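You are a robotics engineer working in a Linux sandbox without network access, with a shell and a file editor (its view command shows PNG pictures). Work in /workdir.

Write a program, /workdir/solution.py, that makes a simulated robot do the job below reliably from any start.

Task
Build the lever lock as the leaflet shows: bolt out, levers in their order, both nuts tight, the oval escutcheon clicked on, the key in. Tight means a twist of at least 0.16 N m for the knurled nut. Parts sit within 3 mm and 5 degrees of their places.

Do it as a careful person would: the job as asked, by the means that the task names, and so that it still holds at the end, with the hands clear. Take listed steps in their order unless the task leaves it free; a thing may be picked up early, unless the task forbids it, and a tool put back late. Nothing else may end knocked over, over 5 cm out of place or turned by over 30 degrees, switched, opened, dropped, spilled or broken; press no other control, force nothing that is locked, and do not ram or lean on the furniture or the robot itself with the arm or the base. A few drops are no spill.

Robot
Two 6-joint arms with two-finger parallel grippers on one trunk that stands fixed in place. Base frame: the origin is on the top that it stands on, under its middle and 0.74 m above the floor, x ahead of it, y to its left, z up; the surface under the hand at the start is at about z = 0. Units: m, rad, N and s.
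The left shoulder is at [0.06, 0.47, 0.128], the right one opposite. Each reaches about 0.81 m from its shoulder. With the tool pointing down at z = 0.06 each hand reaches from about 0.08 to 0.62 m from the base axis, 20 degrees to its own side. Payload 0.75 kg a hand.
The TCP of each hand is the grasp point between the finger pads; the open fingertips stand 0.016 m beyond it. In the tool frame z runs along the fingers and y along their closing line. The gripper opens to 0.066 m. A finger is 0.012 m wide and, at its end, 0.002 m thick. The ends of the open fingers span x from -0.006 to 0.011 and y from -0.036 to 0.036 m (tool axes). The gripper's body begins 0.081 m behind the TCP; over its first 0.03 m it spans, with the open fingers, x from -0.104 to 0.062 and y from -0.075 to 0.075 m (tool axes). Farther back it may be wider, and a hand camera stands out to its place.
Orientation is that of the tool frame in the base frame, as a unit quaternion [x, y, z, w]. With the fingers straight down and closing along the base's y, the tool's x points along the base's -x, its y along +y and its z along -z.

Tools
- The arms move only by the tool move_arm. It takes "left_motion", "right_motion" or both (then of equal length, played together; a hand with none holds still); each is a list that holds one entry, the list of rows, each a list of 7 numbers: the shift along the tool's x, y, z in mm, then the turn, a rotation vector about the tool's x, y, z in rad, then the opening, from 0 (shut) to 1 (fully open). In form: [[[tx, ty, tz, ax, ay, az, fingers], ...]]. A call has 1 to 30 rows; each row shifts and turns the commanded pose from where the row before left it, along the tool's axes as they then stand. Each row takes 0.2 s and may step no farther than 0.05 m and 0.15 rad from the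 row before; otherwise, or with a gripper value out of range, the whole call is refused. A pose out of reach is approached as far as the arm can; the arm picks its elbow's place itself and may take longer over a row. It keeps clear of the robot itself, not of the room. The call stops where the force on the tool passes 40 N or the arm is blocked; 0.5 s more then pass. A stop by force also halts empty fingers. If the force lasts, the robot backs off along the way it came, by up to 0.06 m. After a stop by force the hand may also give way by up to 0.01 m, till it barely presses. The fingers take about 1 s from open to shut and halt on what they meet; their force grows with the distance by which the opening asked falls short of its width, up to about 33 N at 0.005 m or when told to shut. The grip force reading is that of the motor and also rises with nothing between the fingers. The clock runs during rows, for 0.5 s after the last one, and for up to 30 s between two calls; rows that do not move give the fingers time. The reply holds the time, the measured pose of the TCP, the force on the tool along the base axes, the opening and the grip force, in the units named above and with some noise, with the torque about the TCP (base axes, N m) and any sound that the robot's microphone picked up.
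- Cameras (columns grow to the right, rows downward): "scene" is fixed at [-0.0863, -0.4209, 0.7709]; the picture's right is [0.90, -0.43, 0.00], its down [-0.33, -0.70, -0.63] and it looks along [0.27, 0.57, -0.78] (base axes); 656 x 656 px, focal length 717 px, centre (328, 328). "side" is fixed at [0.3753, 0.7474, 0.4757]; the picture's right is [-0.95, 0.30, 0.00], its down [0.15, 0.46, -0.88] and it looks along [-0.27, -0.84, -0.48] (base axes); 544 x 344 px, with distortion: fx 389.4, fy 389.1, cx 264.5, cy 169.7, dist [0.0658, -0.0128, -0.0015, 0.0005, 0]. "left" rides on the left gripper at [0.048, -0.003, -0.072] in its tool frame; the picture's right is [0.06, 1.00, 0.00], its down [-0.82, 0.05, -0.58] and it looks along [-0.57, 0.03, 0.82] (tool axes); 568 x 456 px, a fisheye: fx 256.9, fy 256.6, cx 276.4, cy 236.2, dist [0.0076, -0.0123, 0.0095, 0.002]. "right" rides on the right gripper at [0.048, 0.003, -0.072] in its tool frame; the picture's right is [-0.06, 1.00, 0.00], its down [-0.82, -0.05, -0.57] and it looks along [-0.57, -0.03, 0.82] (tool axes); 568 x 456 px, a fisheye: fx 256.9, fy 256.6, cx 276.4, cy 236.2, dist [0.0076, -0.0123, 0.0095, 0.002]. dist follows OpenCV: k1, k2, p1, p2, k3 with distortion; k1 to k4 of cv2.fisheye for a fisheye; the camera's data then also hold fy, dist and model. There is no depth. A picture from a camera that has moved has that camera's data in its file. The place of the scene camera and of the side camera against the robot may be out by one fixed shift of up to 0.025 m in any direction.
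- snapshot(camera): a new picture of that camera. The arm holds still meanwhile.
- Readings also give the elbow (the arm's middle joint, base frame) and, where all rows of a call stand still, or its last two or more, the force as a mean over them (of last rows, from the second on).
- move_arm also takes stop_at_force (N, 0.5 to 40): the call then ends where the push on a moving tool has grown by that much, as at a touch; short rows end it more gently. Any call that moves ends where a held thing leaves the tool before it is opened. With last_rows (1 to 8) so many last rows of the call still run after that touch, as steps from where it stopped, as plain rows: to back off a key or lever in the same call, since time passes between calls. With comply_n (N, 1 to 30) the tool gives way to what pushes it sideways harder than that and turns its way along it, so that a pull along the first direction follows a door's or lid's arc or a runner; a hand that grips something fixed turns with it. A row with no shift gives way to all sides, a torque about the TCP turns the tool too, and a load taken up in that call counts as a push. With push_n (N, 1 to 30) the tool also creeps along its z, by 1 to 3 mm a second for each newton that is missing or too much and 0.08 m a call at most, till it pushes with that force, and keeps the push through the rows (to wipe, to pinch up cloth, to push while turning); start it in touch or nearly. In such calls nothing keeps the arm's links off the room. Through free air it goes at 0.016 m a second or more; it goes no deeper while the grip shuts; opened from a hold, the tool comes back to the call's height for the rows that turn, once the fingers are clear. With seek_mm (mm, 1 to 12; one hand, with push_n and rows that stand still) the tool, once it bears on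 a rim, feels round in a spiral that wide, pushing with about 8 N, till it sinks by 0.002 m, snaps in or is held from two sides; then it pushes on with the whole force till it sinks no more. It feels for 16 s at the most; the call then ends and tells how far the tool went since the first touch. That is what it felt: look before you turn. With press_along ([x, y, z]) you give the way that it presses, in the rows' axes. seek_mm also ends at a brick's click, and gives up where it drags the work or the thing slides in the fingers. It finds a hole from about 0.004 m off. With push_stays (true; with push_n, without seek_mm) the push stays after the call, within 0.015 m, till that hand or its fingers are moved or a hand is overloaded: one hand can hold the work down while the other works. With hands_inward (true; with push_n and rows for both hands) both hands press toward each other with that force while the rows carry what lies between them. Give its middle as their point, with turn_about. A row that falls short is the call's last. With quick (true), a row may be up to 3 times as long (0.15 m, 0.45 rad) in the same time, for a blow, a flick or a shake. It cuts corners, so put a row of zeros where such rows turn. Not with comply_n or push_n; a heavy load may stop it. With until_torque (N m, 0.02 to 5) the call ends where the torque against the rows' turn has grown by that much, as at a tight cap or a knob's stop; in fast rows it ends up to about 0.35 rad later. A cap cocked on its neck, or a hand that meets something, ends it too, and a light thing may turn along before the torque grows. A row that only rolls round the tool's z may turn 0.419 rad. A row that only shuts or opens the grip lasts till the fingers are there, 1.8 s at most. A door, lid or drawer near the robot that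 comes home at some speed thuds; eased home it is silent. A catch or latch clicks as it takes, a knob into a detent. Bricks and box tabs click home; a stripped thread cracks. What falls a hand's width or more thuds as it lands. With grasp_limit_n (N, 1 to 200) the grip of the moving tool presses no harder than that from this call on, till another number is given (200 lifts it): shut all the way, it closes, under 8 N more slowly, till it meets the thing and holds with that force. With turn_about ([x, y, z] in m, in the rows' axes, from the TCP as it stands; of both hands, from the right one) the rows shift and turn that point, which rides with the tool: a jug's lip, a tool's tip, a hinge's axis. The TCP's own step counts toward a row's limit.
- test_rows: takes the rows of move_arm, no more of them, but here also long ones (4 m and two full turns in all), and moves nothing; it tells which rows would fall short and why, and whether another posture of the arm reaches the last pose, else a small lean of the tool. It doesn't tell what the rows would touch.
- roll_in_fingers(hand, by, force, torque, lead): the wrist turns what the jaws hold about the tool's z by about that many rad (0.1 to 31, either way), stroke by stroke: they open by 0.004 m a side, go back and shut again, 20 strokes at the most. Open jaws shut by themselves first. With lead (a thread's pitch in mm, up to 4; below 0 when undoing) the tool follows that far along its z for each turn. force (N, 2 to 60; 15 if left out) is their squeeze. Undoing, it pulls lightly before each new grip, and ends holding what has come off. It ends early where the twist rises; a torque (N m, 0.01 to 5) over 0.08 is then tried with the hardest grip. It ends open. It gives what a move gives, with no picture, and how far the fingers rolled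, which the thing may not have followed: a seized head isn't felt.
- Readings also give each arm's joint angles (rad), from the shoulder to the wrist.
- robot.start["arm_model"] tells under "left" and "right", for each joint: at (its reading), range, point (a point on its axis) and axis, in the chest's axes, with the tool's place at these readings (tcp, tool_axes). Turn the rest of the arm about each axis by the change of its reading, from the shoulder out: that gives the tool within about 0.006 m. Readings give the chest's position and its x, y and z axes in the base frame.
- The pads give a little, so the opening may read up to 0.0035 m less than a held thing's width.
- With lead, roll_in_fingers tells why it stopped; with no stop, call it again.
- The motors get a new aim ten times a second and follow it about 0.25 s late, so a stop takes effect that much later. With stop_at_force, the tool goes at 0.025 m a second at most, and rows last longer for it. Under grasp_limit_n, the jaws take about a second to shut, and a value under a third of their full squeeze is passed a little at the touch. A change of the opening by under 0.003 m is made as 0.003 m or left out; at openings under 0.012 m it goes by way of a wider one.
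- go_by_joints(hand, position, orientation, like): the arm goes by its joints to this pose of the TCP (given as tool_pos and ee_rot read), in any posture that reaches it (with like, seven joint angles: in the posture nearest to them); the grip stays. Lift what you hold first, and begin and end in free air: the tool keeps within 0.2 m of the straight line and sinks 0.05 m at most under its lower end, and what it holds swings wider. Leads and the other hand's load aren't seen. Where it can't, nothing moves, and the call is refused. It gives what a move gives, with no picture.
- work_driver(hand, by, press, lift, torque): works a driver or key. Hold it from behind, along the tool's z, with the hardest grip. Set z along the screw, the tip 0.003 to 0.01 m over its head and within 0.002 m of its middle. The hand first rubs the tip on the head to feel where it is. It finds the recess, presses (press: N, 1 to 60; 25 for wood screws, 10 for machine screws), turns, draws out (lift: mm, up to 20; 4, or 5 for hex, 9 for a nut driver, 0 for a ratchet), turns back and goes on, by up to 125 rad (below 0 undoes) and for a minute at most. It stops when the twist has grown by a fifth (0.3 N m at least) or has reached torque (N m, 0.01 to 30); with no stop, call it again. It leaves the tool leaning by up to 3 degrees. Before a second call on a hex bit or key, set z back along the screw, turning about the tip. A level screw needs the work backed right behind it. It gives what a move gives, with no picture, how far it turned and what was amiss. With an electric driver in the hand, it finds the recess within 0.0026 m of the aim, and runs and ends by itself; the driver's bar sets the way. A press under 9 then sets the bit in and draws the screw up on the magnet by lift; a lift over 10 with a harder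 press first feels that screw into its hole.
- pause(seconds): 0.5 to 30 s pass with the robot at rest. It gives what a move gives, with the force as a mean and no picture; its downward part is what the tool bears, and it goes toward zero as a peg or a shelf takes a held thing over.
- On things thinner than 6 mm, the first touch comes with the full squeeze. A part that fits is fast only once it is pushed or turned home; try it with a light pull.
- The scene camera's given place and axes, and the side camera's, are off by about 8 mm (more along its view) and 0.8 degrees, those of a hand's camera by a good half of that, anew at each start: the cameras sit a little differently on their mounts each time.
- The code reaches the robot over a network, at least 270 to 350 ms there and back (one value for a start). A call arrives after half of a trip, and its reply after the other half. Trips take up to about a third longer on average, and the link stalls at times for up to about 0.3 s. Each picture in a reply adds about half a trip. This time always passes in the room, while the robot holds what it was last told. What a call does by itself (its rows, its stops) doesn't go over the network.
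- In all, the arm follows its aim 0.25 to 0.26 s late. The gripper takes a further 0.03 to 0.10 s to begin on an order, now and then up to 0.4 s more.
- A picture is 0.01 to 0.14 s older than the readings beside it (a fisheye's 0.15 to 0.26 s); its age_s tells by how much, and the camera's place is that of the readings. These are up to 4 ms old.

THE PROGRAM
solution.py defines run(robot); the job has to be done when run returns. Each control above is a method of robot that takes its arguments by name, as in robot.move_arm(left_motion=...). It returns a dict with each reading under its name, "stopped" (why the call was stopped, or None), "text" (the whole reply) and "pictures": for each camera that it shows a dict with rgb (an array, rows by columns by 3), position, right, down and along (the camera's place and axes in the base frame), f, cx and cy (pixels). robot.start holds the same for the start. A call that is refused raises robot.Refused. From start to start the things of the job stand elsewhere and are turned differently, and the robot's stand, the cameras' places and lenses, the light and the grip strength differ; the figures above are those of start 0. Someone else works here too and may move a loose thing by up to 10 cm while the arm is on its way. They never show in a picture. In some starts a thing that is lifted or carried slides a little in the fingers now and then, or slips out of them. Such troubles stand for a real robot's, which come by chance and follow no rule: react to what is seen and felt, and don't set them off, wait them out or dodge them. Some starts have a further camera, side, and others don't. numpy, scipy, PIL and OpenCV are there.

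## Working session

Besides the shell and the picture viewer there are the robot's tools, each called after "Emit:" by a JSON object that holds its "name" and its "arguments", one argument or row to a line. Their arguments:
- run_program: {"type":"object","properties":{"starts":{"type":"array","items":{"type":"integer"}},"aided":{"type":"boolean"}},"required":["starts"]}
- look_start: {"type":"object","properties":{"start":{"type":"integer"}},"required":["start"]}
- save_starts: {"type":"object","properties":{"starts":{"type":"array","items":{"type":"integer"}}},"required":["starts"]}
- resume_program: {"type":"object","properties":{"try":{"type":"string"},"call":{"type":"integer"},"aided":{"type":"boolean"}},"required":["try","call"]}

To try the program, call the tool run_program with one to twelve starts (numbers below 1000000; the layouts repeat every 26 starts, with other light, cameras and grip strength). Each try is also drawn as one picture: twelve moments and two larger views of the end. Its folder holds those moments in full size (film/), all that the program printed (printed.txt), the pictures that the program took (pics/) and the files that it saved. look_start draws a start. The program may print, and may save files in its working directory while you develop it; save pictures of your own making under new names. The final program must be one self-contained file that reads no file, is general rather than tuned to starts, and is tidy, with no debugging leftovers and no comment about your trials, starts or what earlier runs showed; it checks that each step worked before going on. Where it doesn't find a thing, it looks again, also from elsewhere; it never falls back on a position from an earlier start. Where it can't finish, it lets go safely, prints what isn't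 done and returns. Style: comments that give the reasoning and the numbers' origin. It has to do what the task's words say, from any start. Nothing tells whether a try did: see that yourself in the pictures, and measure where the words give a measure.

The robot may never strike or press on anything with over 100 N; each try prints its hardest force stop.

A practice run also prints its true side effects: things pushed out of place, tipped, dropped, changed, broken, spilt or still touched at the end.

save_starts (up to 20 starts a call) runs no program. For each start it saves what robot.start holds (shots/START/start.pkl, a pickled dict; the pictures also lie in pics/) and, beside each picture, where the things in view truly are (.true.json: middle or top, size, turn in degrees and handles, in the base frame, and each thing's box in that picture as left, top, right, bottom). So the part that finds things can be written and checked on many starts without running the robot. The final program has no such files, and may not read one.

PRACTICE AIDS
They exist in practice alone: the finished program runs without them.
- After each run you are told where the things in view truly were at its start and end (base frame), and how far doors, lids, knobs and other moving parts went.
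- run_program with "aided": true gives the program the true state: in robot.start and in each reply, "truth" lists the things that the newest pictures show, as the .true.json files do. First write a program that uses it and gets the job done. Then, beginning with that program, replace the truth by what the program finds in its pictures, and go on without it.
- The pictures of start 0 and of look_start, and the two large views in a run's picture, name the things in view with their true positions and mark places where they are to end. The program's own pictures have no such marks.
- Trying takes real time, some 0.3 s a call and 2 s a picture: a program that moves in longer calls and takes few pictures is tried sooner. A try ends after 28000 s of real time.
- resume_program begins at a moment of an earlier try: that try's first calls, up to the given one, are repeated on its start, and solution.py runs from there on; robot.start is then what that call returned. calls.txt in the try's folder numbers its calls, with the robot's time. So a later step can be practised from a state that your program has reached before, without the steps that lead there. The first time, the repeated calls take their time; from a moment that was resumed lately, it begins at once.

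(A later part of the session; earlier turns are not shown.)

View /workdir/v/a.png

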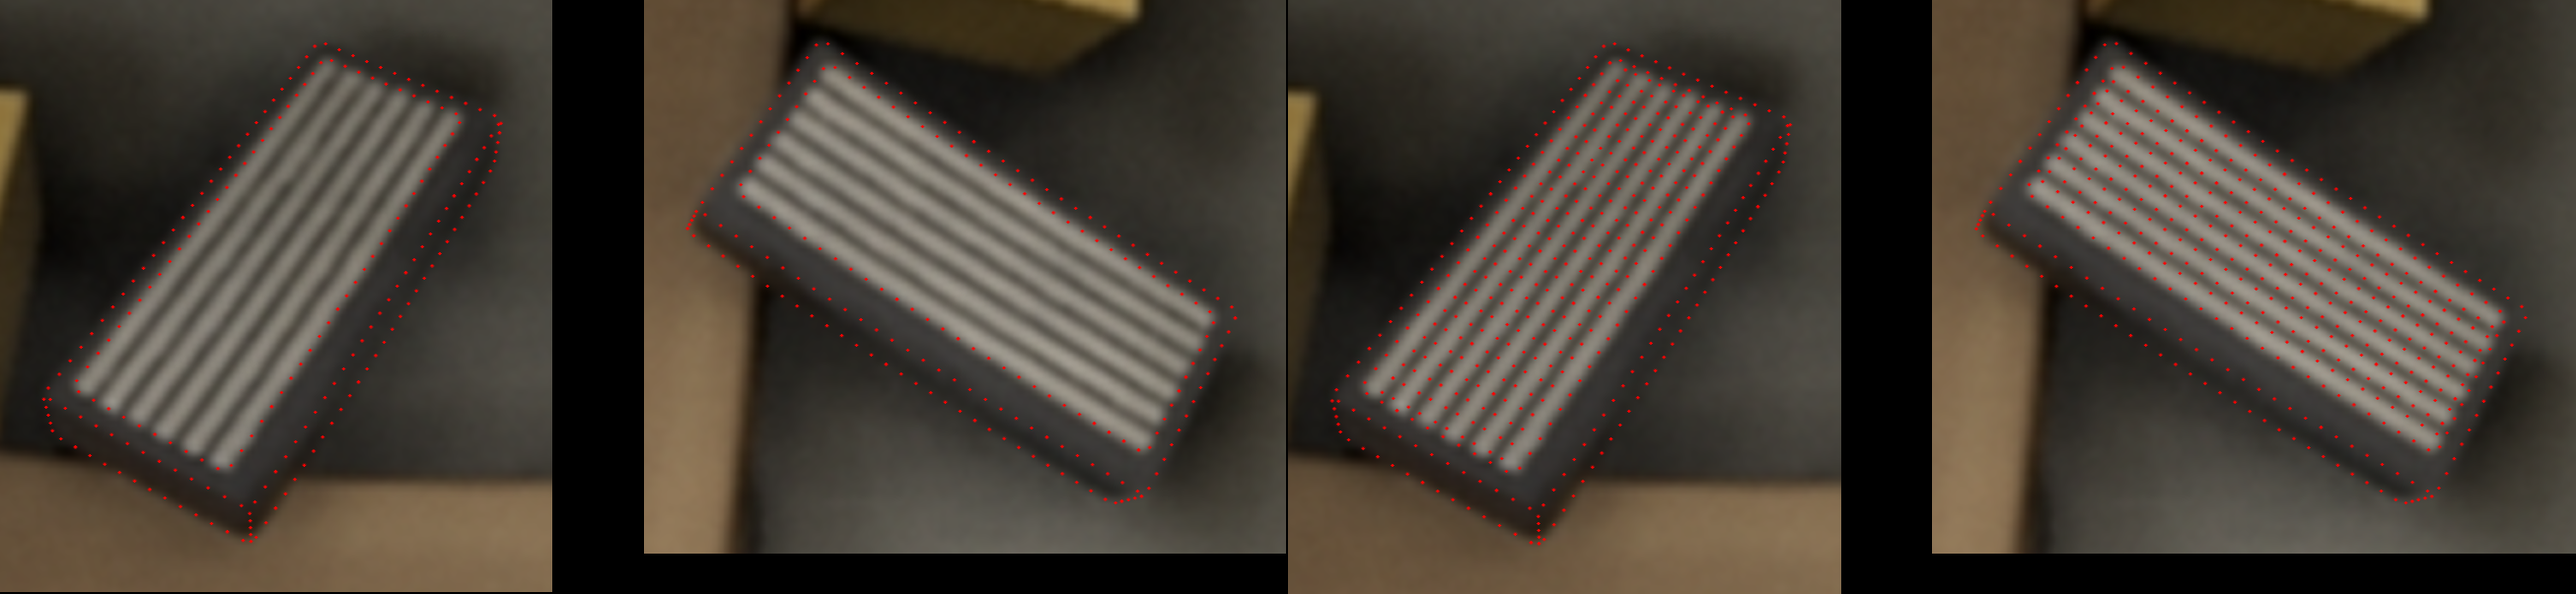

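```bash
cd /workdir && wc -l src/*.py && cat src/a_*.py src/b_*.py
```

```text
   218 src/a_geometry.py
   217 src/b_view.py
    57 src/c_chain.py
    75 src/d_fingers.py
   195 src/e_parts.py
   186 src/f_arm.py
    85 src/g_relief.py
   208 src/h_search.py
   135 src/j_scene.py
   143 src/k_planning.py
   119 src/l_finding.py
   193 src/m_handling.py
   133 src/n_steps.py
    99 src/z_log.py
  2063 total
import copy
import itertools

import cv2
import numpy as np
from scipy.spatial.transform import Rotation

# --------------------------------------------------------------------------------------
# Poses: 4 x 4 matrices in millimetres; angles are given in degrees.
# --------------------------------------------------------------------------------------

X, Y, Z = np.eye(3)


def pose(place=(0, 0, 0), axes=None):
    T = np.eye(4)
    T[:3, 3] = place
    if axes is not None:
        T[:3, :3] = axes
    return T


def shift(x=0.0, y=0.0, z=0.0):
    return pose((x, y, z))


def turn(axis, degrees):
    return pose(axes=Rotation.from_rotvec(np.radians(degrees) * unit(axis)).as_matrix())


def inverse(T):
    return pose(-T[:3, :3].T @ T[:3, 3], T[:3, :3].T)


def carry(T, points):
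    return np.asarray(points, float) @ T[:3, :3].T + T[:3, 3]


def unit(v):
    v = np.asarray(v, float)
    return v / np.maximum(np.linalg.norm(v, axis=-1, keepdims=True), 1e-12)


def as_pose(step):
    """The pose for six numbers: a shift in mm and a rotation vector in degrees."""
    return pose(step[:3], Rotation.from_rotvec(np.radians(step[3:])).as_matrix())


def as_step(T):
    return np.r_[T[:3, 3], np.degrees(Rotation.from_matrix(T[:3, :3]).as_rotvec())]


def gap(A, B):
    """How far two poses are apart: (mm, degrees)."""
    step = as_step(inverse(A) @ B)
    return np.linalg.norm(step[:3]), np.linalg.norm(step[3:])


def yaw_of(T):
    return np.degrees(np.arctan2(T[1, 0] - T[0, 1], T[0, 0] + T[1, 1]))


def tilt_of(T):
    return np.degrees(np.arccos(np.clip(T[2, 2], -1, 1)))


def wrap(degrees):
    return (degrees + 180) % 360 - 180


def grid(xs, ys, zs):
    return np.stack(np.meshgrid(xs, ys, zs), -1).reshape(-1, 3)


def widen(mask, pixels):
    return cv2.dilate(mask, cv2.getStructuringElement(cv2.MORPH_ELLIPSE, (2 * pixels + 1,) * 2))


def doubt(sigmas, frame=np.eye(4)):
    """The covariance of a pose whose errors (3 in mm, 3 in degrees) are independent in `frame`."""
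    R, arm = frame[:3, :3], np.radians(np.cross(frame[:3, 3], frame[:3, :3].T).T)
    root = np.block([[R, arm], [np.zeros((3, 3)), R]]) * sigmas
    return root @ root.T


# --------------------------------------------------------------------------------------
# Shapes: every thing is a few prisms, seen by the cameras as sample points on their edges.
# --------------------------------------------------------------------------------------

def box(x0, x1, y0, y1):
    return np.array([(x0, y0), (x1, y0), (x1, y1), (x0, y1)], float)


def oval(x, y, rx, ry=None, corners=24):
    a = np.arange(corners) * 2 * np.pi / corners
    return np.c_[x + rx * np.cos(a), y + (ry or rx) * np.sin(a)]


def rounded_box(x0, x1, y0, y1, radius):
    centres = [(x1 - radius, y1 - radius), (x0 + radius, y1 - radius),
               (x0 + radius, y0 + radius), (x1 - radius, y0 + radius)]
    return np.vstack([oval(x, y, radius, corners=16)[np.arange(4 * i, 4 * i + 5) % 16]
                      for i, (x, y) in enumerate(centres)])


def cross2(a, b):
    return a[..., 0] * b[..., 1] - a[..., 1] * b[..., 0]


class Prism:
    """An outline with holes, raised from z0 to z1 in `frame`. `rims` names the ends whose
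    edges show ("t" top, "b" bottom, "s" the sides); they are sampled `sparse` times more thinly."""

    def __init__(self, outline, z0, z1, holes=(), frame=None, rims="tbs", sparse=1):
        self.rings = []
        for i, ring in enumerate([outline, *holes]):
            ring = np.asarray(ring, float)
            anticlockwise = cross2(ring, np.roll(ring, -1, 0)).sum() > 0
            self.rings.append(ring if anticlockwise == (i == 0) else ring[::-1])
        self.z0, self.z1, self.rims, self.sparse = z0, z1, rims, sparse
        self.frame = np.eye(4) if frame is None else frame
        self.starts = np.vstack(self.rings)
        self.sides = np.vstack([np.roll(ring, -1, 0) - ring for ring in self.rings])
        self.low, self.high = self.starts.min(0), self.starts.max(0)
        self.corners = carry(self.frame, [(*corner, z) for z in (z0, z1) for corner in self.rings[0]])

    def moved(self, T):
        return Prism(self.rings[0], self.z0, self.z1, self.rings[1:], T @ self.frame, self.rims, self.sparse)

    def skin(self):
        """Points at most 4 mm apart round both of its ends."""
        round_ = np.vstack([a + side * np.linspace(0, 1, int(np.linalg.norm(side) / 4) + 1, False)[:, None]
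                            for a, side in zip(self.starts, self.sides)])
        return carry(self.frame, np.vstack([np.c_[round_, np.full(len(round_), z)] for z in (self.z0, self.z1)]))

    def contains(self, points):
        """Even-odd test of plane points against the outline and its holes."""
        rel = points[:, None] - self.starts
        rise = self.sides[:, 1]
        spans = (rel[..., 1] >= 0) != (rel[..., 1] >= rise)
        return (spans & ((cross2(self.sides, rel) > 0) == (rise > 0))).sum(1) % 2 == 1

    def hides(self, points, eye):
        """Which lines of sight from `points` to `eye` run through this prism."""
        back = inverse(self.frame)
        points, eye = carry(back, points), carry(back, eye)
        way = eye - points
        way[np.abs(way) < 1e-9] = 1e-9
        t0 = (np.r_[self.low, self.z0] - points) / way
        t1 = (np.r_[self.high, self.z1] - points) / way
        enter = np.maximum(np.minimum(t0, t1).max(1), 0)
        leave = np.minimum(np.maximum(t0, t1).min(1), 1)
        hidden = enter < leave
        near = np.flatnonzero(hidden)
        if len(near):
            a = (points[near] + way[near] * enter[near, None])[:, :2]
            d = (way[near] * (leave - enter)[near, None])[:, :2]
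            rel = self.starts - a[:, None]
            det = cross2(d[:, None], self.sides)
            det[np.abs(det) < 1e-12] = 1e-12
            s, t = cross2(rel, self.sides) / det, cross2(rel, d[:, None]) / det
            crossed = ((s > 0) & (s < 1) & (t >= 0) & (t <= 1)).any(1)
            hidden[near] = crossed | self.contains(a + d / 2)
        return hidden

    def edges(self):
        """Its edges as (start, end, normal of one face, normal of the other, smooth)."""
        for ring in self.rings:
            way = unit(np.roll(ring, -1, 0) - ring)
            normals = np.c_[way[:, 1], -way[:, 0], np.zeros(len(ring))]
            for i, a in enumerate(ring):
                b = ring[(i + 1) % len(ring)]
                if "t" in self.rims:
                    yield np.r_[a, self.z1], np.r_[b, self.z1], Z, normals[i], False
                if "b" in self.rims:
                    yield np.r_[a, self.z0], np.r_[b, self.z0], -Z, normals[i], False
                if "s" in self.rims and self.z1 - self.z0 > 3.5:
                    smooth = normals[i] @ normals[i - 1] > 0.85
                    yield np.r_[a, self.z0], np.r_[a, self.z1], normals[i - 1], normals[i], smooth


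class Shape:
    """Prisms and painted lines (start, end, normal of their face), sampled `spacing` mm apart."""

    def __init__(self, prisms, lines=(), spacing=2.0, counts=None):
        self.prisms, self.spacing = prisms, spacing
        edges = [(carry(p.frame, a), carry(p.frame, b), p.frame[:3, :3] @ n, p.frame[:3, :3] @ m, smooth, p.sparse)
                 for p in prisms for a, b, n, m, smooth in p.edges()]
        edges += [(np.array(a, float), np.array(b, float), n, n, False, 1) for a, b, n in lines]
        a, b, n, m, smooth, sparse = (np.array(column) for column in zip(*edges))
        length = np.linalg.norm(b - a, axis=1) / sparse
        self.counts = np.maximum(np.round(length / spacing), 1).astype(int) if counts is None else counts
        self.edge = np.repeat(np.arange(len(a)), self.counts)
        part = np.concatenate([(np.arange(k) + 0.5) / k for k in self.counts])
        self.points = a[self.edge] + (b - a)[self.edge] * part[:, None]
        self.tangents = unit(b - a)[self.edge]
        self.normals = n[self.edge], m[self.edge]
        self.smooth, self.painted = smooth[self.edge], self.edge >= len(a) - len(lines)
        self.weights = np.minimum(length / self.counts / spacing, 1)[self.edge]
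        self.corners = np.vstack([prism.corners for prism in prisms] or [self.points])
        self.skin = np.vstack([self.points] + [prism.skin() for prism in prisms])
        self.middle = (self.corners.min(0) + self.corners.max(0)) / 2

    def hides(self, points, eye):
        hidden = np.zeros(len(points), bool)
        for prism in self.prisms:
            hidden |= prism.hides(points, eye)
        return hidden

    def seen_from(self, eye):
        """Which samples show from `eye`; a round side shows only where it is the outline."""
        sight = unit(eye - self.points)
        one, other = ((sight * n).sum(1) > 0 for n in self.normals)
        seen = np.where(self.smooth, one != other, one | other)
        lifted = self.points + 0.3 * sight + 0.1 * unit(self.normals[0] + self.normals[1])
        seen[seen] = ~self.hides(lifted[seen], eye)
        return seen


# --------------------------------------------------------------------------------------
# Pictures, and fitting a shape's edges to them
# --------------------------------------------------------------------------------------

class View:
    """One picture with its lens and the camera's pose (right, down, along)."""

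    def __init__(self, picture):
        self.rgb = picture["rgb"].astype(np.float32)
        axes = np.column_stack([picture["right"], picture["down"], picture["along"]])
        self.pose = pose(1000 * np.asarray(picture["position"]), Rotation.from_matrix(axes).as_matrix())
        self.focal = np.array([picture["f"], picture.get("fy", picture["f"])])
        self.centre = np.array([picture["cx"], picture["cy"]])
        self.fisheye = picture.get("model") == "fisheye"
        self.dist = np.asarray(picture.get("dist", np.zeros(5)), float)
        self.smoothed = cv2.GaussianBlur(self.rgb, (0, 0), 0.6)
        self.maps = {}
        self.free = np.ones(self.rgb.shape[:2], np.uint8)      # 0 where nothing can be seen
        if self.fisheye:
            self.free[:] = 0                                    # the lens fills a circle only
            cv2.circle(self.free, tuple(int(c) for c in self.centre), 272, 1, -1)
        self.free[:3] = self.free[-3:] = self.free[:, :3] = self.free[:, -3:] = 0

    @property
    def eye(self):
        return self.pose[:3, 3]

    def bend(self, angle):
        return angle * np.polyval(np.r_[self.dist[3::-1], 1], angle ** 2)

    def project(self, points):
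        P = (np.asarray(points, float) - self.eye) @ self.pose[:3, :3]
        if self.fisheye:
            r = np.maximum(np.hypot(P[..., 0], P[..., 1]), 1e-9)
            flat = P[..., :2] * (self.bend(np.minimum(np.arctan2(r, P[..., 2]), 1.6)) / r)[..., None]
        else:
            flat = P[..., :2] / np.maximum(P[..., 2:], 1e-3)
            r2 = np.minimum((flat ** 2).sum(-1, keepdims=True), 2)
            flat = flat * (1 + self.dist[0] * r2 + self.dist[1] * r2 ** 2)
        return flat * self.focal + self.centre

    def rays(self, pixels):
        flat = (np.asarray(pixels, float) - self.centre) / self.focal
        r = np.maximum(np.linalg.norm(flat, axis=-1, keepdims=True), 1e-9)
        if self.fisheye:
            table = np.linspace(0, 1.6, 400)
            angle = np.interp(r, self.bend(table), table)
        else:
            table = np.linspace(0, 1.4, 400)
            angle = np.arctan(np.interp(r, table * (1 + self.dist[0] * table ** 2 + self.dist[1] * table ** 4), table))
        return np.concatenate([flat / r * np.sin(angle), np.cos(angle)], -1) @ self.pose[:3, :3].T

    def on_level(self, pixels, z):
        rays = self.rays(pixels)
        return self.eye + rays * (z - self.eye[2]) / np.minimum(rays[..., 2:], -1e-3)

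    def sample(self, image, pixels, how=cv2.INTER_LINEAR):
        grid = np.asarray(pixels, np.float32)
        flat = grid.reshape(len(grid), -1, 2)
        return cv2.remap(image, flat, None, how).reshape(grid.shape[:-1] + image.shape[2:])

    def is_free(self, pixels):
        return self.sample(self.free, pixels, cv2.INTER_NEAREST) > 0

    def edge_maps(self, spread):
        """Edge strength (0 to 1) in eight directions, each widened by `spread` pixels."""
        if spread not in self.maps:
            level = self.smoothed.mean(2) + 40
            gx, gy = (cv2.Sobel(self.smoothed, cv2.CV_32F, i, 1 - i, scale=1 / 8) / level[..., None]
                      for i in (1, 0))
            xx, xy, yy = (gx * gx).mean(2), (gx * gy).mean(2), (gy * gy).mean(2)
            strength = np.sqrt(np.hypot(xx - yy, 2 * xy))
            strength = strength ** 2 / (strength ** 2 + 0.035 ** 2) * self.free
            angle = np.arctan2(2 * xy, xx - yy)
            maps = []
            for k in range(8):
                along = strength * np.maximum(np.cos(angle - k * np.pi / 4), 0) ** 2
                maps.append(cv2.GaussianBlur(widen(along.astype(np.float32), spread), (0, 0), 0.4 + spread / 2))
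            self.maps[spread] = np.array(maps)
        return self.maps[spread]

    def outline(self, shape, T, others=()):
        """The shape's visible samples: their indices, pixels, normals in the picture and weights."""
        index = np.flatnonzero(shape.seen_from(carry(inverse(T), self.eye)))
        points = carry(T, shape.points[index])
        pixels = self.project(points)
        keep = self.is_free(pixels) if len(index) else np.zeros(0, bool)
        lifted = points + 0.5 * unit(self.eye - points)
        for other, place in others:
            back = inverse(place)
            keep[keep] = ~other.hides(carry(back, lifted[keep]), carry(back, self.eye))
        index, points, pixels = index[keep], points[keep], pixels[keep]
        tangents = shape.tangents[index] @ T[:3, :3].T
        along = unit(self.project(points + 0.2 * tangents) - pixels)
        broadside = np.linalg.norm(np.cross(tangents, unit(self.eye - points)), axis=1)
        return index, pixels, along[:, ::-1] * (1, -1), shape.weights[index] * broadside

    def matches(self, outline, slides, spread):
        """For each slide of an outline over the picture (one for all its samples, or one for
        each), the weight of the samples that lie on edges."""
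        _, pixels, normals, weights = outline
        maps, stride = self.edge_maps(spread), len(pixels) // 200 + 1
        way = np.round(np.arctan2(normals[::stride, 1], normals[::stride, 0]) * 8 / np.pi).astype(int) % 8
        at = np.round(pixels[::stride] + slides.reshape(len(slides), -1, 2)[:, ::stride]).astype(int)
        at = np.clip(at, 0, (maps.shape[2] - 1, maps.shape[1] - 1))
        return maps[way, at[..., 1], at[..., 0]] @ weights[::stride] * stride

    def trace(self, pixels, normals, reach):
        """Looks `reach` pixels to both sides of each pixel for the likeliest edge. Gives its
        offset, its strength (0 to 1) and which way it turns brighter."""
        steps = np.arange(-reach - 1.5, reach + 1.6, 0.5)
        along = normals[:, ::-1] * (1, -1)
        line = pixels[:, None] + normals[:, None] * steps[:, None]
        profile = sum(self.sample(self.smoothed, line + k * along[:, None]) for k in (-1, 0, 1)) / 3
        slope = profile[:, 2:] - profile[:, :-2]
        steep = np.sqrt((slope ** 2).mean(2))
        strength = steep / (profile[:, 1:-1].mean(2) + 40)
        strength = strength ** 2 / (strength ** 2 + 0.03 ** 2) * self.is_free(line[:, 1:-1])
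        peak = (steep[:, 1:-1] >= steep[:, :-2]) & (steep[:, 1:-1] > steep[:, 2:])
        merit = peak * strength[:, 1:-1] * steep[:, 1:-1] ** 0.3 * np.exp(-(steps[2:-2] / (reach + 0.5)) ** 2)
        rows, best = np.arange(len(pixels)), merit.argmax(1) + 1
        left, mid, right = (steep[rows, best + k] for k in (-1, 0, 1))
        offset = steps[best + 1] + 0.25 * np.clip((right - left) / np.maximum(2 * mid - left - right, 1e-6), -1, 1)
        found = strength[rows, best] * (merit.max(1) > 0)
        return offset, found, slope[rows, best].mean(1) / np.maximum(mid, 1e-6)

    def evidence(self, shape, T, others):
        """How many pixels more of the shape's edges are found than chance, which finds 0.4 of
        them, would give. Edges that fall together in the picture count once."""
        index, pixels, normals, weights = self.outline(shape, T, others)
        if not len(index):
            return 0.0
        offset, found, _ = self.trace(pixels, normals, 1.5)
        lengths = weights * shape.spacing * self.focal[0] / np.linalg.norm(carry(T, shape.points[index]) - self.eye, axis=1)
        apart = pixels[:, None] - pixels
        near = np.exp(-((apart * normals).sum(2) / 2.5) ** 2 - (cross2(apart, normals) / 5) ** 2) * (normals @ normals.T) ** 8
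        crowd = near @ lengths / (5 * np.sqrt(np.pi))
        return (lengths / np.maximum(crowd, 1)) @ (found * np.exp(-(offset / 1.2) ** 2) - 0.4)


class Fit:
    """A fitted pose, its covariance, how much of the shape's visible edges was found there
    (0 to 1), and how many samples that rests on."""

    def __init__(self, T, cov, support=0.0, count=0.0):
        self.pose, self.cov, self.support, self.count = T, cov, support, count
        self.rating = support


def fit(shape, start, views, cov, reaches=(4, 3, 2, 1.5), prior=None, others=()):
    """Moves the shape till its edges lie on those in the pictures. `cov` tells how far, in the
    shape's own axes, the pose is expected to differ from `prior`. A seventh unknown takes up
    glare, which makes bright faces look a fraction of a pixel wider all round."""
    T, glare = start, 0.0
    prior = start if prior is None else prior
    pull = np.eye(7) / 0.4 ** 2
    pull[:6, :6] = np.linalg.inv(cov)
    for reach in reaches:
        traces = []
        for view in views:
            index, pixels, normals, weights = view.outline(shape, T, others)
            if len(index):
                offset, found, sign = view.trace(pixels, normals, reach)
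                aims = (pixels * normals).sum(1) + offset
                traces.append((view, shape.points[index], normals, aims, weights, found, sign))
        if not traces:
            return Fit(prior, cov)
        for _ in range(3):
            H, g = pull.copy(), -pull @ np.r_[as_step(inverse(prior) @ T), glare]
            support = count = 0.0
            for view, points, normals, aims, weights, found, sign in traces:
                at = (view.project(carry(T, points + 0.05 * np.eye(4, 3)[:, None])) * normals).sum(2)
                across = (at[:3] - at[3]).T / 0.05
                J = np.c_[across, np.radians(np.cross(points, across)), -sign]
                miss = aims - at[3] + glare * sign
                # Neighbouring samples err together, so each counts as if it were off by a pixel.
                w = weights * found / (1 + (miss / (0.3 * reach + 0.1)) ** 2) ** 2
                H += J.T @ (J * w[:, None])
                g += J.T @ (w * miss)
                support += (weights * found * np.exp(-(miss / 1.2) ** 2)).sum()
                count += weights.sum()
            step = np.linalg.solve(H, g)
            T, glare = T @ as_pose(step[:6]), glare + step[6]
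    return Fit(T, np.linalg.inv(H)[:6, :6], support / max(count, 1e-6), count)


def sweep(view, shape, poses, radius, spread=2, others=(), keep=4):
    """Slides the shape, at each of the poses, up to `radius` pixels over the picture. Gives the
    best (score, pose); a slide is taken as a swing of the pose about the camera."""
    steps = np.arange(-(radius // spread) * spread, radius + 1, spread)
    slides = grid(steps, steps, [0])[:, :2]
    results = []
    for T in poses:
        outline = _, pixels, _, weights = view.outline(shape, T, others)
        if len(pixels) < 8:
            continue
        scores = view.matches(outline, slides, spread) / weights.sum()
        middle = pixels.mean(0)
        a, b = view.rays(np.array([middle, middle + slides[scores.argmax()]]))
        swing = pose(axes=Rotation.from_rotvec(np.cross(a, b)).as_matrix())
        results.append((scores.max(), pose(view.eye) @ swing @ pose(-view.eye) @ T))
    return sorted(results, key=lambda result: -result[0])[:keep]


def slide(views, shape, T, radius):
    """Slides the shape level by up to `radius` mm, in all views at once; gives the best (score, pose)."""
    steps = np.linspace(-radius, radius, 13)
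    shifts, middle = grid(steps, steps, [0]), carry(T, shape.middle)
    scores, count = 0, 10
    for view in views:
        outline = view.outline(shape, T)
        if len(outline[0]):
            spread = int(np.clip(round(0.8 * radius / 6 * view.focal[0] / np.linalg.norm(view.eye - middle)), 1, 4))
            scores = scores + view.matches(outline, view.project(middle + shifts) - view.project(middle), spread)
            count += outline[3].sum()
    return np.max(scores) / count, pose(shifts[np.argmax(scores)]) @ T
```

```bash
cd /workdir && cat src/c_*.py src/d_*.py src/e_*.py
```

```text
# --------------------------------------------------------------------------------------
# Kinematics
# --------------------------------------------------------------------------------------

MOVING = [0, 1, 3, 4, 5, 6]         # the third of the seven joints in the readings is a dummy
DOWN = turn(Y, 180)                 # fingers straight down, closing along y, camera towards -x


class Chain:
    """An arm's six joints as arm_model gives them; joint angles are in radians."""

    def __init__(self, start, hand):
        model = start["arm_model"][hand]
        chest = pose(1000 * np.array(start["chest position"]))
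        self.zero = np.array(model["at"])[MOVING]
        self.limits = np.array(model["range"])[MOVING]
        self.points = carry(chest, 1000 * np.array(model["point"])[MOVING])
        self.axes = unit(np.array(model["axis"])[MOVING])
        axes = Rotation.from_matrix(np.array(model["tool_axes"]).T).as_matrix()
        self.tool = chest @ pose(1000 * np.array(model["tcp"]), axes)
        self.skews = np.cross(self.axes[:, None], np.eye(3)).transpose(0, 2, 1)

    def spread(self, q):
        """The tool's pose, and a point on each joint's axis and that axis, at the angles q."""
        angle = (q - self.zero)[:, None, None]
        turns = np.eye(3) + np.sin(angle) * self.skews + (1 - np.cos(angle)) * self.skews @ self.skews
        R, p = np.eye(3), np.zeros(3)
        points, axes = np.empty((6, 3)), np.empty((6, 3))
        for i in range(6):
            points[i], axes[i] = R @ self.points[i] + p, R @ self.axes[i]
            R = R @ turns[i]
            p = points[i] - R @ self.points[i]
        return pose(p, R) @ self.tool, points, axes

    def forward(self, q):
        return self.spread(q)[0]

    def jacobian(self, q):
        """The tool's pose, and its shift (mm) and turn (rad) in base axes per radian of each joint."""
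        T, points, axes = self.spread(q)
        return T, np.vstack([np.cross(axes, T[:3, 3] - points).T, axes.T])

    def solve(self, target, q):
        """The joint angles near q that reach the target, or None."""
        scale = np.r_[1, 1, 1, 200, 200, 200]
        for _ in range(30):
            T, J = self.jacobian(q)
            miss = scale * np.r_[target[:3, 3] - T[:3, 3],
                                 Rotation.from_matrix(target[:3, :3] @ T[:3, :3].T).as_rotvec()]
            if np.abs(miss).max() < 0.005:
                return q
            J = J * scale[:, None]
            step = np.linalg.solve(J.T @ J + np.eye(6), J.T @ miss)
            q = q + step * min(1, 0.6 / np.abs(step).max())
        return None


# --------------------------------------------------------------------------------------
# The fingers, in the tool frame. Measured in hand pictures taken at several openings: each is
# a triangular frame whose inner face leans in by 1 in 10, so that the tips meet first.
# --------------------------------------------------------------------------------------

TIP = 16.0                          # the tips stand this far beyond the TCP
PAD = 3.15                          # x of the middle of the 10 mm wide tips
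WIDEST = 66.0


def on_finger(x, z, thickness=0.0):
    return (x, 0.1 * (TIP - z) + thickness, z)


def bulge(angles, thickness):
    return [on_finger(16.3 + 11.2 * np.cos(a), -49.7 + 11.2 * np.sin(a), thickness) for a in np.radians(angles)]


# The edges of a finger that its own camera sees against the background.
FINGER_EDGES = [[on_finger(-1.8, TIP), on_finger(8.1, TIP)],
                [on_finger(-1.8, TIP), on_finger(-25.1, -50)],
                [on_finger(8.1, TIP, 1.55), on_finger(17.84, -32, 18.46)],
                bulge(range(-20, 51, 10), 18.85),
                [on_finger(-15, -55.5), on_finger(16, -55.5)]]
# Convex pieces that make up a finger: the tip, the middle and the root.
FINGER_PIECES = [[on_finger(x, z, t) for z, xs, thick in sections for x in xs for t in (0, thick)] for sections in (
    [(TIP, (-1.8, 8.1), 1.6), (-36, (-20.2, 18.7), 19)],
    [(-36, (-20.2, 18.7), 19), (-42, (-22.3, 24.7), 19), (-47, (-24, 27.4), 19), (-54, (-26, 27.4), 19),
     (-60, (-24, 21), 19)],
    [(-60, (-19, 19), 19), (-78, (-19, 19), 19)])]


def both_fingers(points, opening):
    return [np.asarray(points) * (1, side, 1) + (0, side * opening / 2, 0) for side in (1, -1)]


def along_all_edges(corners, steps=5):
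    """Points on all lines between the corners: a fisheye bends a convex body's edges."""
    corners = np.asarray(corners, float)
    parts = np.linspace(0, 1, steps + 1)[:, None, None, None]
    return (corners * parts + corners[:, None] * (1 - parts)).reshape(-1, 3)


def blank_fingers(view, tool, opening, margin=2):
    """Marks what the fingers cover in a hand picture as not to be seen."""
    covered = np.zeros_like(view.free)
    for piece in FINGER_PIECES:
        for points in both_fingers(along_all_edges(piece), opening):
            pixels = view.project(carry(tool, points)).astype(np.float32)
            cv2.fillConvexPoly(covered, np.round(16 * cv2.convexHull(pixels)).astype(np.int32), 1, shift=4)
    view.free[cv2.dilate(covered, cv2.getStructuringElement(cv2.MORPH_ELLIPSE, (2 * margin + 1,) * 2)) > 0] = 0


def find_fingers(view, tool, opening):
    """Where the tool truly is for this camera, from the outline of its dark, open fingers."""
    lines = [(a, b, -side * Y) for edge in FINGER_EDGES
             for side, points in zip((1, -1), both_fingers(edge, opening)) for a, b in zip(points, points[1:])]
    shape = Shape([], lines, spacing=1.5)
    index, pixels, normals, _ = view.outline(shape, tool)
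    # Of many shifts, take the one where it is darkest just inside the outline and lightest outside.
    cores = both_fingers(on_finger(0, -25, 6), opening)
    inward = view.project(carry(tool, np.where(shape.points[index, 1:2] > 0, *cores))) - pixels
    normals *= np.sign((normals * inward).sum(1))[:, None]
    light = np.log(cv2.GaussianBlur(view.rgb.max(2), (0, 0), 2) + 10)
    steps = np.arange(-12, 12.1, 1.5)
    shifts = np.stack(np.meshgrid(steps, steps, steps), -1).reshape(-1, 3)
    at = view.project(carry(tool, shape.points[index[::2]] + shifts[:, None]))
    contrast = view.sample(light, at - 4 * normals[::2]) - view.sample(light, at + 4 * normals[::2])
    best = shifts[(np.clip(contrast, -0.7, 0.7) * view.is_free(at)).mean(1).argmax()]
    # Only the edge at the fingers' root tells their distance, so the fit starts from several.
    cov = doubt((5, 5, 5, 0.7, 0.7, 0.7))
    first = fit(shape, tool @ pose(best), [view], cov, (6, 4, 3))
    return max((fit(shape, first.pose @ shift(-0.1 * z, 0, z), [view], cov, (6, 4, 3, 2, 1.5), tool)
                for z in np.arange(-4, 4.1, 0.8)), key=lambda found: found.support)

# --------------------------------------------------------------------------------------
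# The kit, measured in close hand pictures. The world frame has its origin under the middle
# of the case, on the board; the bolt shoots along +y. Each part's own axes are those of the
# world once it is in its place.
# --------------------------------------------------------------------------------------

TABLE = -12.0                       # the board is 12 mm thick
BOARD = (-141, 129, -300, 300)
FLOOR, RIM = 3.0, 23.0              # heights of the case's floor and of its walls
PIVOT, KEYHOLE, BOSS = (22, -34), (-10, 8), (-16.5, 7.9)
STUDS = [(41, 49), (-34, -48)]
STUD_TOP, PIVOT_TOP = 36.0, 33.0
HOLDER = (-76, -250)                # the hole of the key's holder
PLATE, LEVER = 3.0, 2.5             # thickness of the bolt's plate and of a lever
CAP = 2.0                           # and of the cap's plate
LEAFLET = (193, 420, 265)           # how far it leans back, its width and its height


def case_prisms():
    wall = [(35.6, 62), (48.5, 62), (50, 60.5), (50, -60.5), (48.5, -62), (-48.5, -62), (-50, -60.5), (-50, 60.5),
            (-48.5, 62), (8.4, 62), (8.4, 59), (-47, 59), (-47, -59), (47, -59), (47, 59), (35.6, 59)]
    prisms = [Prism(wall, FLOOR, RIM), Prism(rounded_box(-50, 50, -62, 62, 2), 0, FLOOR, rims=""),
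              Prism(oval(*KEYHOLE, 5.8), FLOOR, 7, [oval(*KEYHOLE, 3)], rims="t"),
              Prism(oval(*PIVOT, 3), FLOOR, 30, rims=""), Prism(oval(*PIVOT, 1.8), 30, PIVOT_TOP, rims="t"),
              Prism(box(36.75, 38.5, -27.8, 7.8), FLOOR, 11.2, rims="tb")]
    for stud in STUDS:
        prisms += [Prism(oval(*stud, 4.1), FLOOR, RIM, rims="t"), Prism(oval(*stud, 2.5), RIM, STUD_TOP, rims="ts")]
    for side in (1, -1):            # the ward block's two pins, and the two ends of the comb's pocket
        prisms += [Prism(oval(-34, 8 + 18 * side, 2.35), FLOOR, 15.5, rims=""),
                   Prism(oval(-34, 8 + 18 * side, 1.3), 15.5, 18, rims="t")]
        end = np.array([(47, 22.85), (38.5, 22.85), (38.5, 17.8), (36.75, 17.8), (36.75, 24.6), (47, 24.6)])
        prisms.append(Prism(end * (1, side) + (0, -10), FLOOR, 19))
    return prisms


def fixture_prisms():
    """The case, the blocks that hold it, the key's holder and the board's label."""
    corner = np.array([(50, 48), (59, 48), (59, 71), (38, 71), (38, 62), (50, 62)])
    return case_prisms() + [Prism(corner * (a, b), 0, 9, rims="") for a in (1, -1) for b in (1, -1)] + [
        Prism(box(-19, 15, -12, 12) + HOLDER, 0, 26, [box(-16, 5, -5, 5) + HOLDER], rims=""),
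        Prism(box(-138, -123.5, 195.5, 293), -1, 0, rims="t", sparse=2)]


def board_prisms():
    """The board, two pegs, and the stands of the escutcheon and of the levers."""
    return [Prism(box(*BOARD), TABLE, 0, rims="tb", sparse=3), Prism(oval(-106, -135, 10, 22), 0, 10, rims=""),
            *(Prism(oval(x, -262, 2, corners=8), 0, 7, rims="") for x in (14, 75)),
            *(Prism(box(x - 6, x + 6, y - 4, y + 56), 0, 10, rims="") for x in (69, -6, -81) for y in (120, 225))]


class Grip:
    """The pads close along `axis` on a part that is `width` wide there, their tips 3 mm beyond
    `centre`. The hand may pitch about that axis, and stay up to `give` mm higher to keep
    clear. A grip that is not `final` only serves to turn the part over or to move it."""

    def __init__(self, centre, axis, width, give, pitches=(0,), final=True, pad=PAD):
        self.width, self.give, self.final = width, give, final
        across = turn(Z, 90 * axis[0]) @ turn(X, 90 * axis[2]) @ turn(Y, 90 * axis[2])
        self.holds = [pose(centre) @ turn(axis, pitch) @ across @ turn(Z, yaw) @ DOWN @ shift(-pad, 0, 3 - TIP)
                      for pitch in pitches for yaw in (0, 180)]


ANY_PITCH = np.arange(-180, 180, 7.5)


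class Part:
    """`seat` is its place in the lock; it first meets the lock `entry` mm above that, and may be
    let go `drop` mm above it. It shows its `colour` round the point `mark`. `alike` are moves
    after which it is the same, `rests` the ways that it can lie on a flat top."""

    def __init__(self, name, shape, colour, seat, grips, entry, drop, mark=None, alike=(), rests=()):
        self.name, self.shape, self.colour, self.seat = name, shape, colour, seat
        self.grips, self.entry, self.drop = grips, entry, drop
        self.mark = shape.middle if mark is None else np.array(mark, float)
        self.alike, self.rests = [np.eye(4), *alike], [np.eye(4), *rests]
        self.close_up = shape       # its shape with all that shows while it is in the hand
        self.pose = None            # where it was seen last
        self.placed = False         # on or in the lock, though perhaps not yet fast

    def lying(self, turned, spot, level):
        """Its pose when it is turned that way, with its mark over the spot, on a top at that level."""
        x, y, _ = carry(turned, self.mark)
        return shift(spot[0] - x, spot[1] - y, level - carry(turned, self.shape.corners)[:, 2].min()) @ turned

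    def nearest_rest(self, T):
        """What is left of that pose once the nearest way of lying flat is taken out of it."""
        return min((T @ alike @ inverse(rest) for rest in self.rests for alike in self.alike), key=tilt_of)

    def levelled(self, T):
        """That pose; if it is within 4 degrees of lying flat, it is made to lie quite flat."""
        left, middle = self.nearest_rest(T), pose(carry(T, self.shape.middle))
        return middle @ turn(np.cross(left[:3, 2], Z), tilt_of(left)) @ inverse(middle) @ T if tilt_of(left) < 4 else T

    def apart(self, A, B):
        """How far two poses of it differ: (mm, degrees)."""
        middle = pose(self.shape.middle)
        return min((gap(A @ alike @ middle, B @ middle) for alike in self.alike), key=lambda both: both[1])

    @property
    def middle(self):
        return carry(self.pose, self.shape.middle)


def comb():
    # Six bright leaves, one for each lever, show on both sides and leave a dark strip below.
    # From afar they run together, and only their common outline is seen.
    body, corners = [Prism(box(-3.6, 3.6, -22, 22), 0, 19)], box(-20.3, 20.3, 3.1, 17.4)
    gaps = [((-20.3, z), (20.3, z)) for leaf in range(5) for z in np.array([4.7, 5.75]) + leaf * LEVER]
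    outline, stripes = ([((3.85 * side, *a), (3.85 * side, *b), side * X) for side in (1, -1) for a, b in lines]
                        for lines in (list(zip(corners, np.roll(corners, 1, 0))), gaps))
    part = Part("spring comb", Shape(body, outline, 1.5), "blued", shift(42.75, -10, FLOOR),
                [Grip((-2.6, 0, 16), Y, 44, 1), Grip((0, 0, 10), Y, 44, 4.5, ANY_PITCH, False),
                 Grip((0, 0, 10), X, 7.7, 4, final=False), Grip((0, 0, 9.5), Z, 19, 2, (0, 180), False)],
                16, 4, alike=[turn(Z, 180)], rests=[turn(Y, 90)])
    part.close_up = Shape(body, outline + stripes, 1.5)
    return part


def ward():
    half = np.array([(-6, 23), (-5, 24), (15, 24), (16, 23), (16, 13.2), (12.6, 11), (8.7, 4.2)])
    outline = np.vstack([half, half[::-1] * (1, -1)])
    shape = Shape([Prism(outline, 0, 16, [oval(0, y, 2.65, corners=16) for y in (18, -18)])], spacing=1.5)
    return Part("ward block", shape, "brass", shift(-34, 8, FLOOR),
                [Grip((4, 0, 10), Y, 48, 3), Grip((5, 0, 8), Y, 48, 4, ANY_PITCH, False),
                 *(Grip((5, y, 9), X, 22, 3, final=False) for y in (18, -18))], 15, 2,
                rests=[turn(Y, 90), turn(Y, -90)])


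def bolt():
    plate = [(13, -7.3), (13, 70), (-13, 70), (-13, 46), (-8, 46), (-8, 37.3), (-13, 37.3), (-13, -7.3)]
    shape = Shape([Prism(plate, 0, 4, [box(-3.5, 3.5, -3.8, 14.8)], rims="t"), Prism(box(-13, 13, 70, 110), 0, 18),
                   Prism(box(-2, 2, 46, 50), 4, 25.5, rims="ts")], spacing=1.5)
    return Part("bolt", shape, "brass", shift(*PIVOT, FLOOR),
                [Grip((0, 90, 9), Y, 40, 3), Grip((0, 105, 11), X, 26, 2),
                 Grip((0, 90, 9), Y, 40, 3, ANY_PITCH, False), Grip((0, 85, 8), X, 26, 4, (-30, -15, 0, 15, 30), False)],
                PIVOT_TOP - FLOOR, 2, (0, 90, 8), rests=[turn(Y, 90), turn(Y, -90)])


def lever(colour, level, belly, slot):
    """The levers differ in how far their belly stands out and in where the gate's slot is."""
    outline = [(14, 20), (14, 61), (-12, 61), (-belly, 56), (2.9 - belly, 42), (-belly, 28), (-12, 20),
               (-9.1, -4), (-4, -9), (4, -9), (10, -4)]
    gate = [(side * x + (slot if x < 2 else 0), y) for side in (1, -1) for x, y in
            [(4.3, 33.1), (4.3, 38.8), (1.6, 38.8), (1.6, 45.1), (4.3, 45.1), (4.3, 51)][::side]]
    shape = Shape([Prism(outline, 0, LEVER, [oval(0, 0, 3.3), gate], rims="t")],
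                  [((14, 27.8, LEVER), (-belly, 27.8, LEVER), Z)], 1.5)
    height = FLOOR + PLATE + level * LEVER
    return Part(colour + " lever", shape, colour, shift(*PIVOT, height),
                [Grip(((14 - belly) / 2, 56, 1.2), X, 14 + belly, 2.3)], PIVOT_TOP - height, 6, (0, 13, LEVER))


def cap():
    a = np.radians(np.linspace(-140, 140, 17))
    keyhole = np.vstack([3.1 * np.c_[np.cos(a), np.sin(a)], [(-2.6, 1.85), (-14.8, 1.85), (-14.8, -1.85), (-2.6, -1.85)]])
    holes = [oval(*stud, 2.9) for stud in STUDS] + [oval(*PIVOT, 3.7), box(18.6, 25.5, -1.9, 17.9)]
    shape = Shape([Prism(rounded_box(-50, 50, -62, 62, 3), 0, CAP, holes, rims="t"),
                   Prism(oval(*BOSS, 31.4, 18.9, 32), CAP, 13, [keyhole + KEYHOLE]),
                   Prism(oval(*BOSS, 31.4, 18.9, 32), 13, 15, [oval(*BOSS, 29, 17.2, 32)], rims="t")])
    return Part("cap", shape, "steel", shift(z=RIM), [Grip((*BOSS, 8), Y, 37.8, 3)], STUD_TOP - RIM, 1, (0, 0, CAP))


def nut(stud):
    hole = [oval(0, 0, 2.7, corners=16)]
    shape = Shape([Prism(oval(0, 0, 11.7), 5, 14, hole), Prism(oval(0, 0, 5.5, corners=16), 0, 5, hole)], spacing=1.5)
    # The final grip has the nut on the tool's own axis, about which the wrist will turn it.
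    return Part("nut", shape, "brass", shift(*stud, RIM + CAP),
                [Grip((0, 0, 9.5), Y, 23.4, 1.5, pad=0), Grip((0, 0, 9.5), Y, 23.4, 3, ANY_PITCH, False),
                 Grip((0, 0, 7), Z, 14, 2, final=False)],
                STUD_TOP - RIM - CAP, 0, alike=[turn(Z, a) for a in range(15, 360, 15)], rests=[turn(Y, 90), turn(Y, 180)])


def escutcheon():
    # A shallow, shiny dome: only its outline and its slot show steadily.
    slot = [(*corner, 3) for corner in rounded_box(-9.8, 9.8, -3.3, 3.3, 2.5)]
    shape = Shape([Prism(oval(0, 0, 28.2, 16.6, 32), 0, 1, rims="t"), Prism(oval(0, 0, 22, 11), 1, 3, rims="")],
                  [(a, b, Z) for a, b in zip(slot, slot[1:] + slot[:1])], 1.5)
    return Part("escutcheon", shape, "steel", shift(*BOSS, RIM + 13), [Grip((0, 0, 1.5), Y, 33, 1.5)], 3, 5,
                alike=[turn(Z, 180)])


def key():
    shape = Shape([Prism(oval(0, 0, 2.65, corners=16), 0, 57, rims="bs"),
                   Prism(oval(0, 70, 14, corners=32), -1.9, 1.9, [oval(0, 70, 8.25)], turn(X, 90)),
                   Prism(box(-13.2, -2, -1.2, 1.2), 5.5, 17)], spacing=1.5)
    return Part("key", shape, "steel", shift(*KEYHOLE, FLOOR), [Grip((0, 0, 70), X, 28, 4, ANY_PITCH)],
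                RIM + 16 - FLOOR, 3, (0, 0, 60), rests=[turn(X, 90), turn(X, -90)])


def kit():
    """The parts in the order of the leaflet's steps."""
    levers = [("red", 19.0, -1.4), ("white", 13.2, 1.6), ("blue", 16.1, 0.1),
              ("black", 21.0, -2.4), ("green", 14.6, 0.8), ("purple", 17.6, -0.7)]
    return [comb(), ward(), bolt(), *(lever(colour, level, *cut) for level, (colour, *cut) in enumerate(levers)),
            cap(), *map(nut, STUDS), escutcheon(), key()]
```

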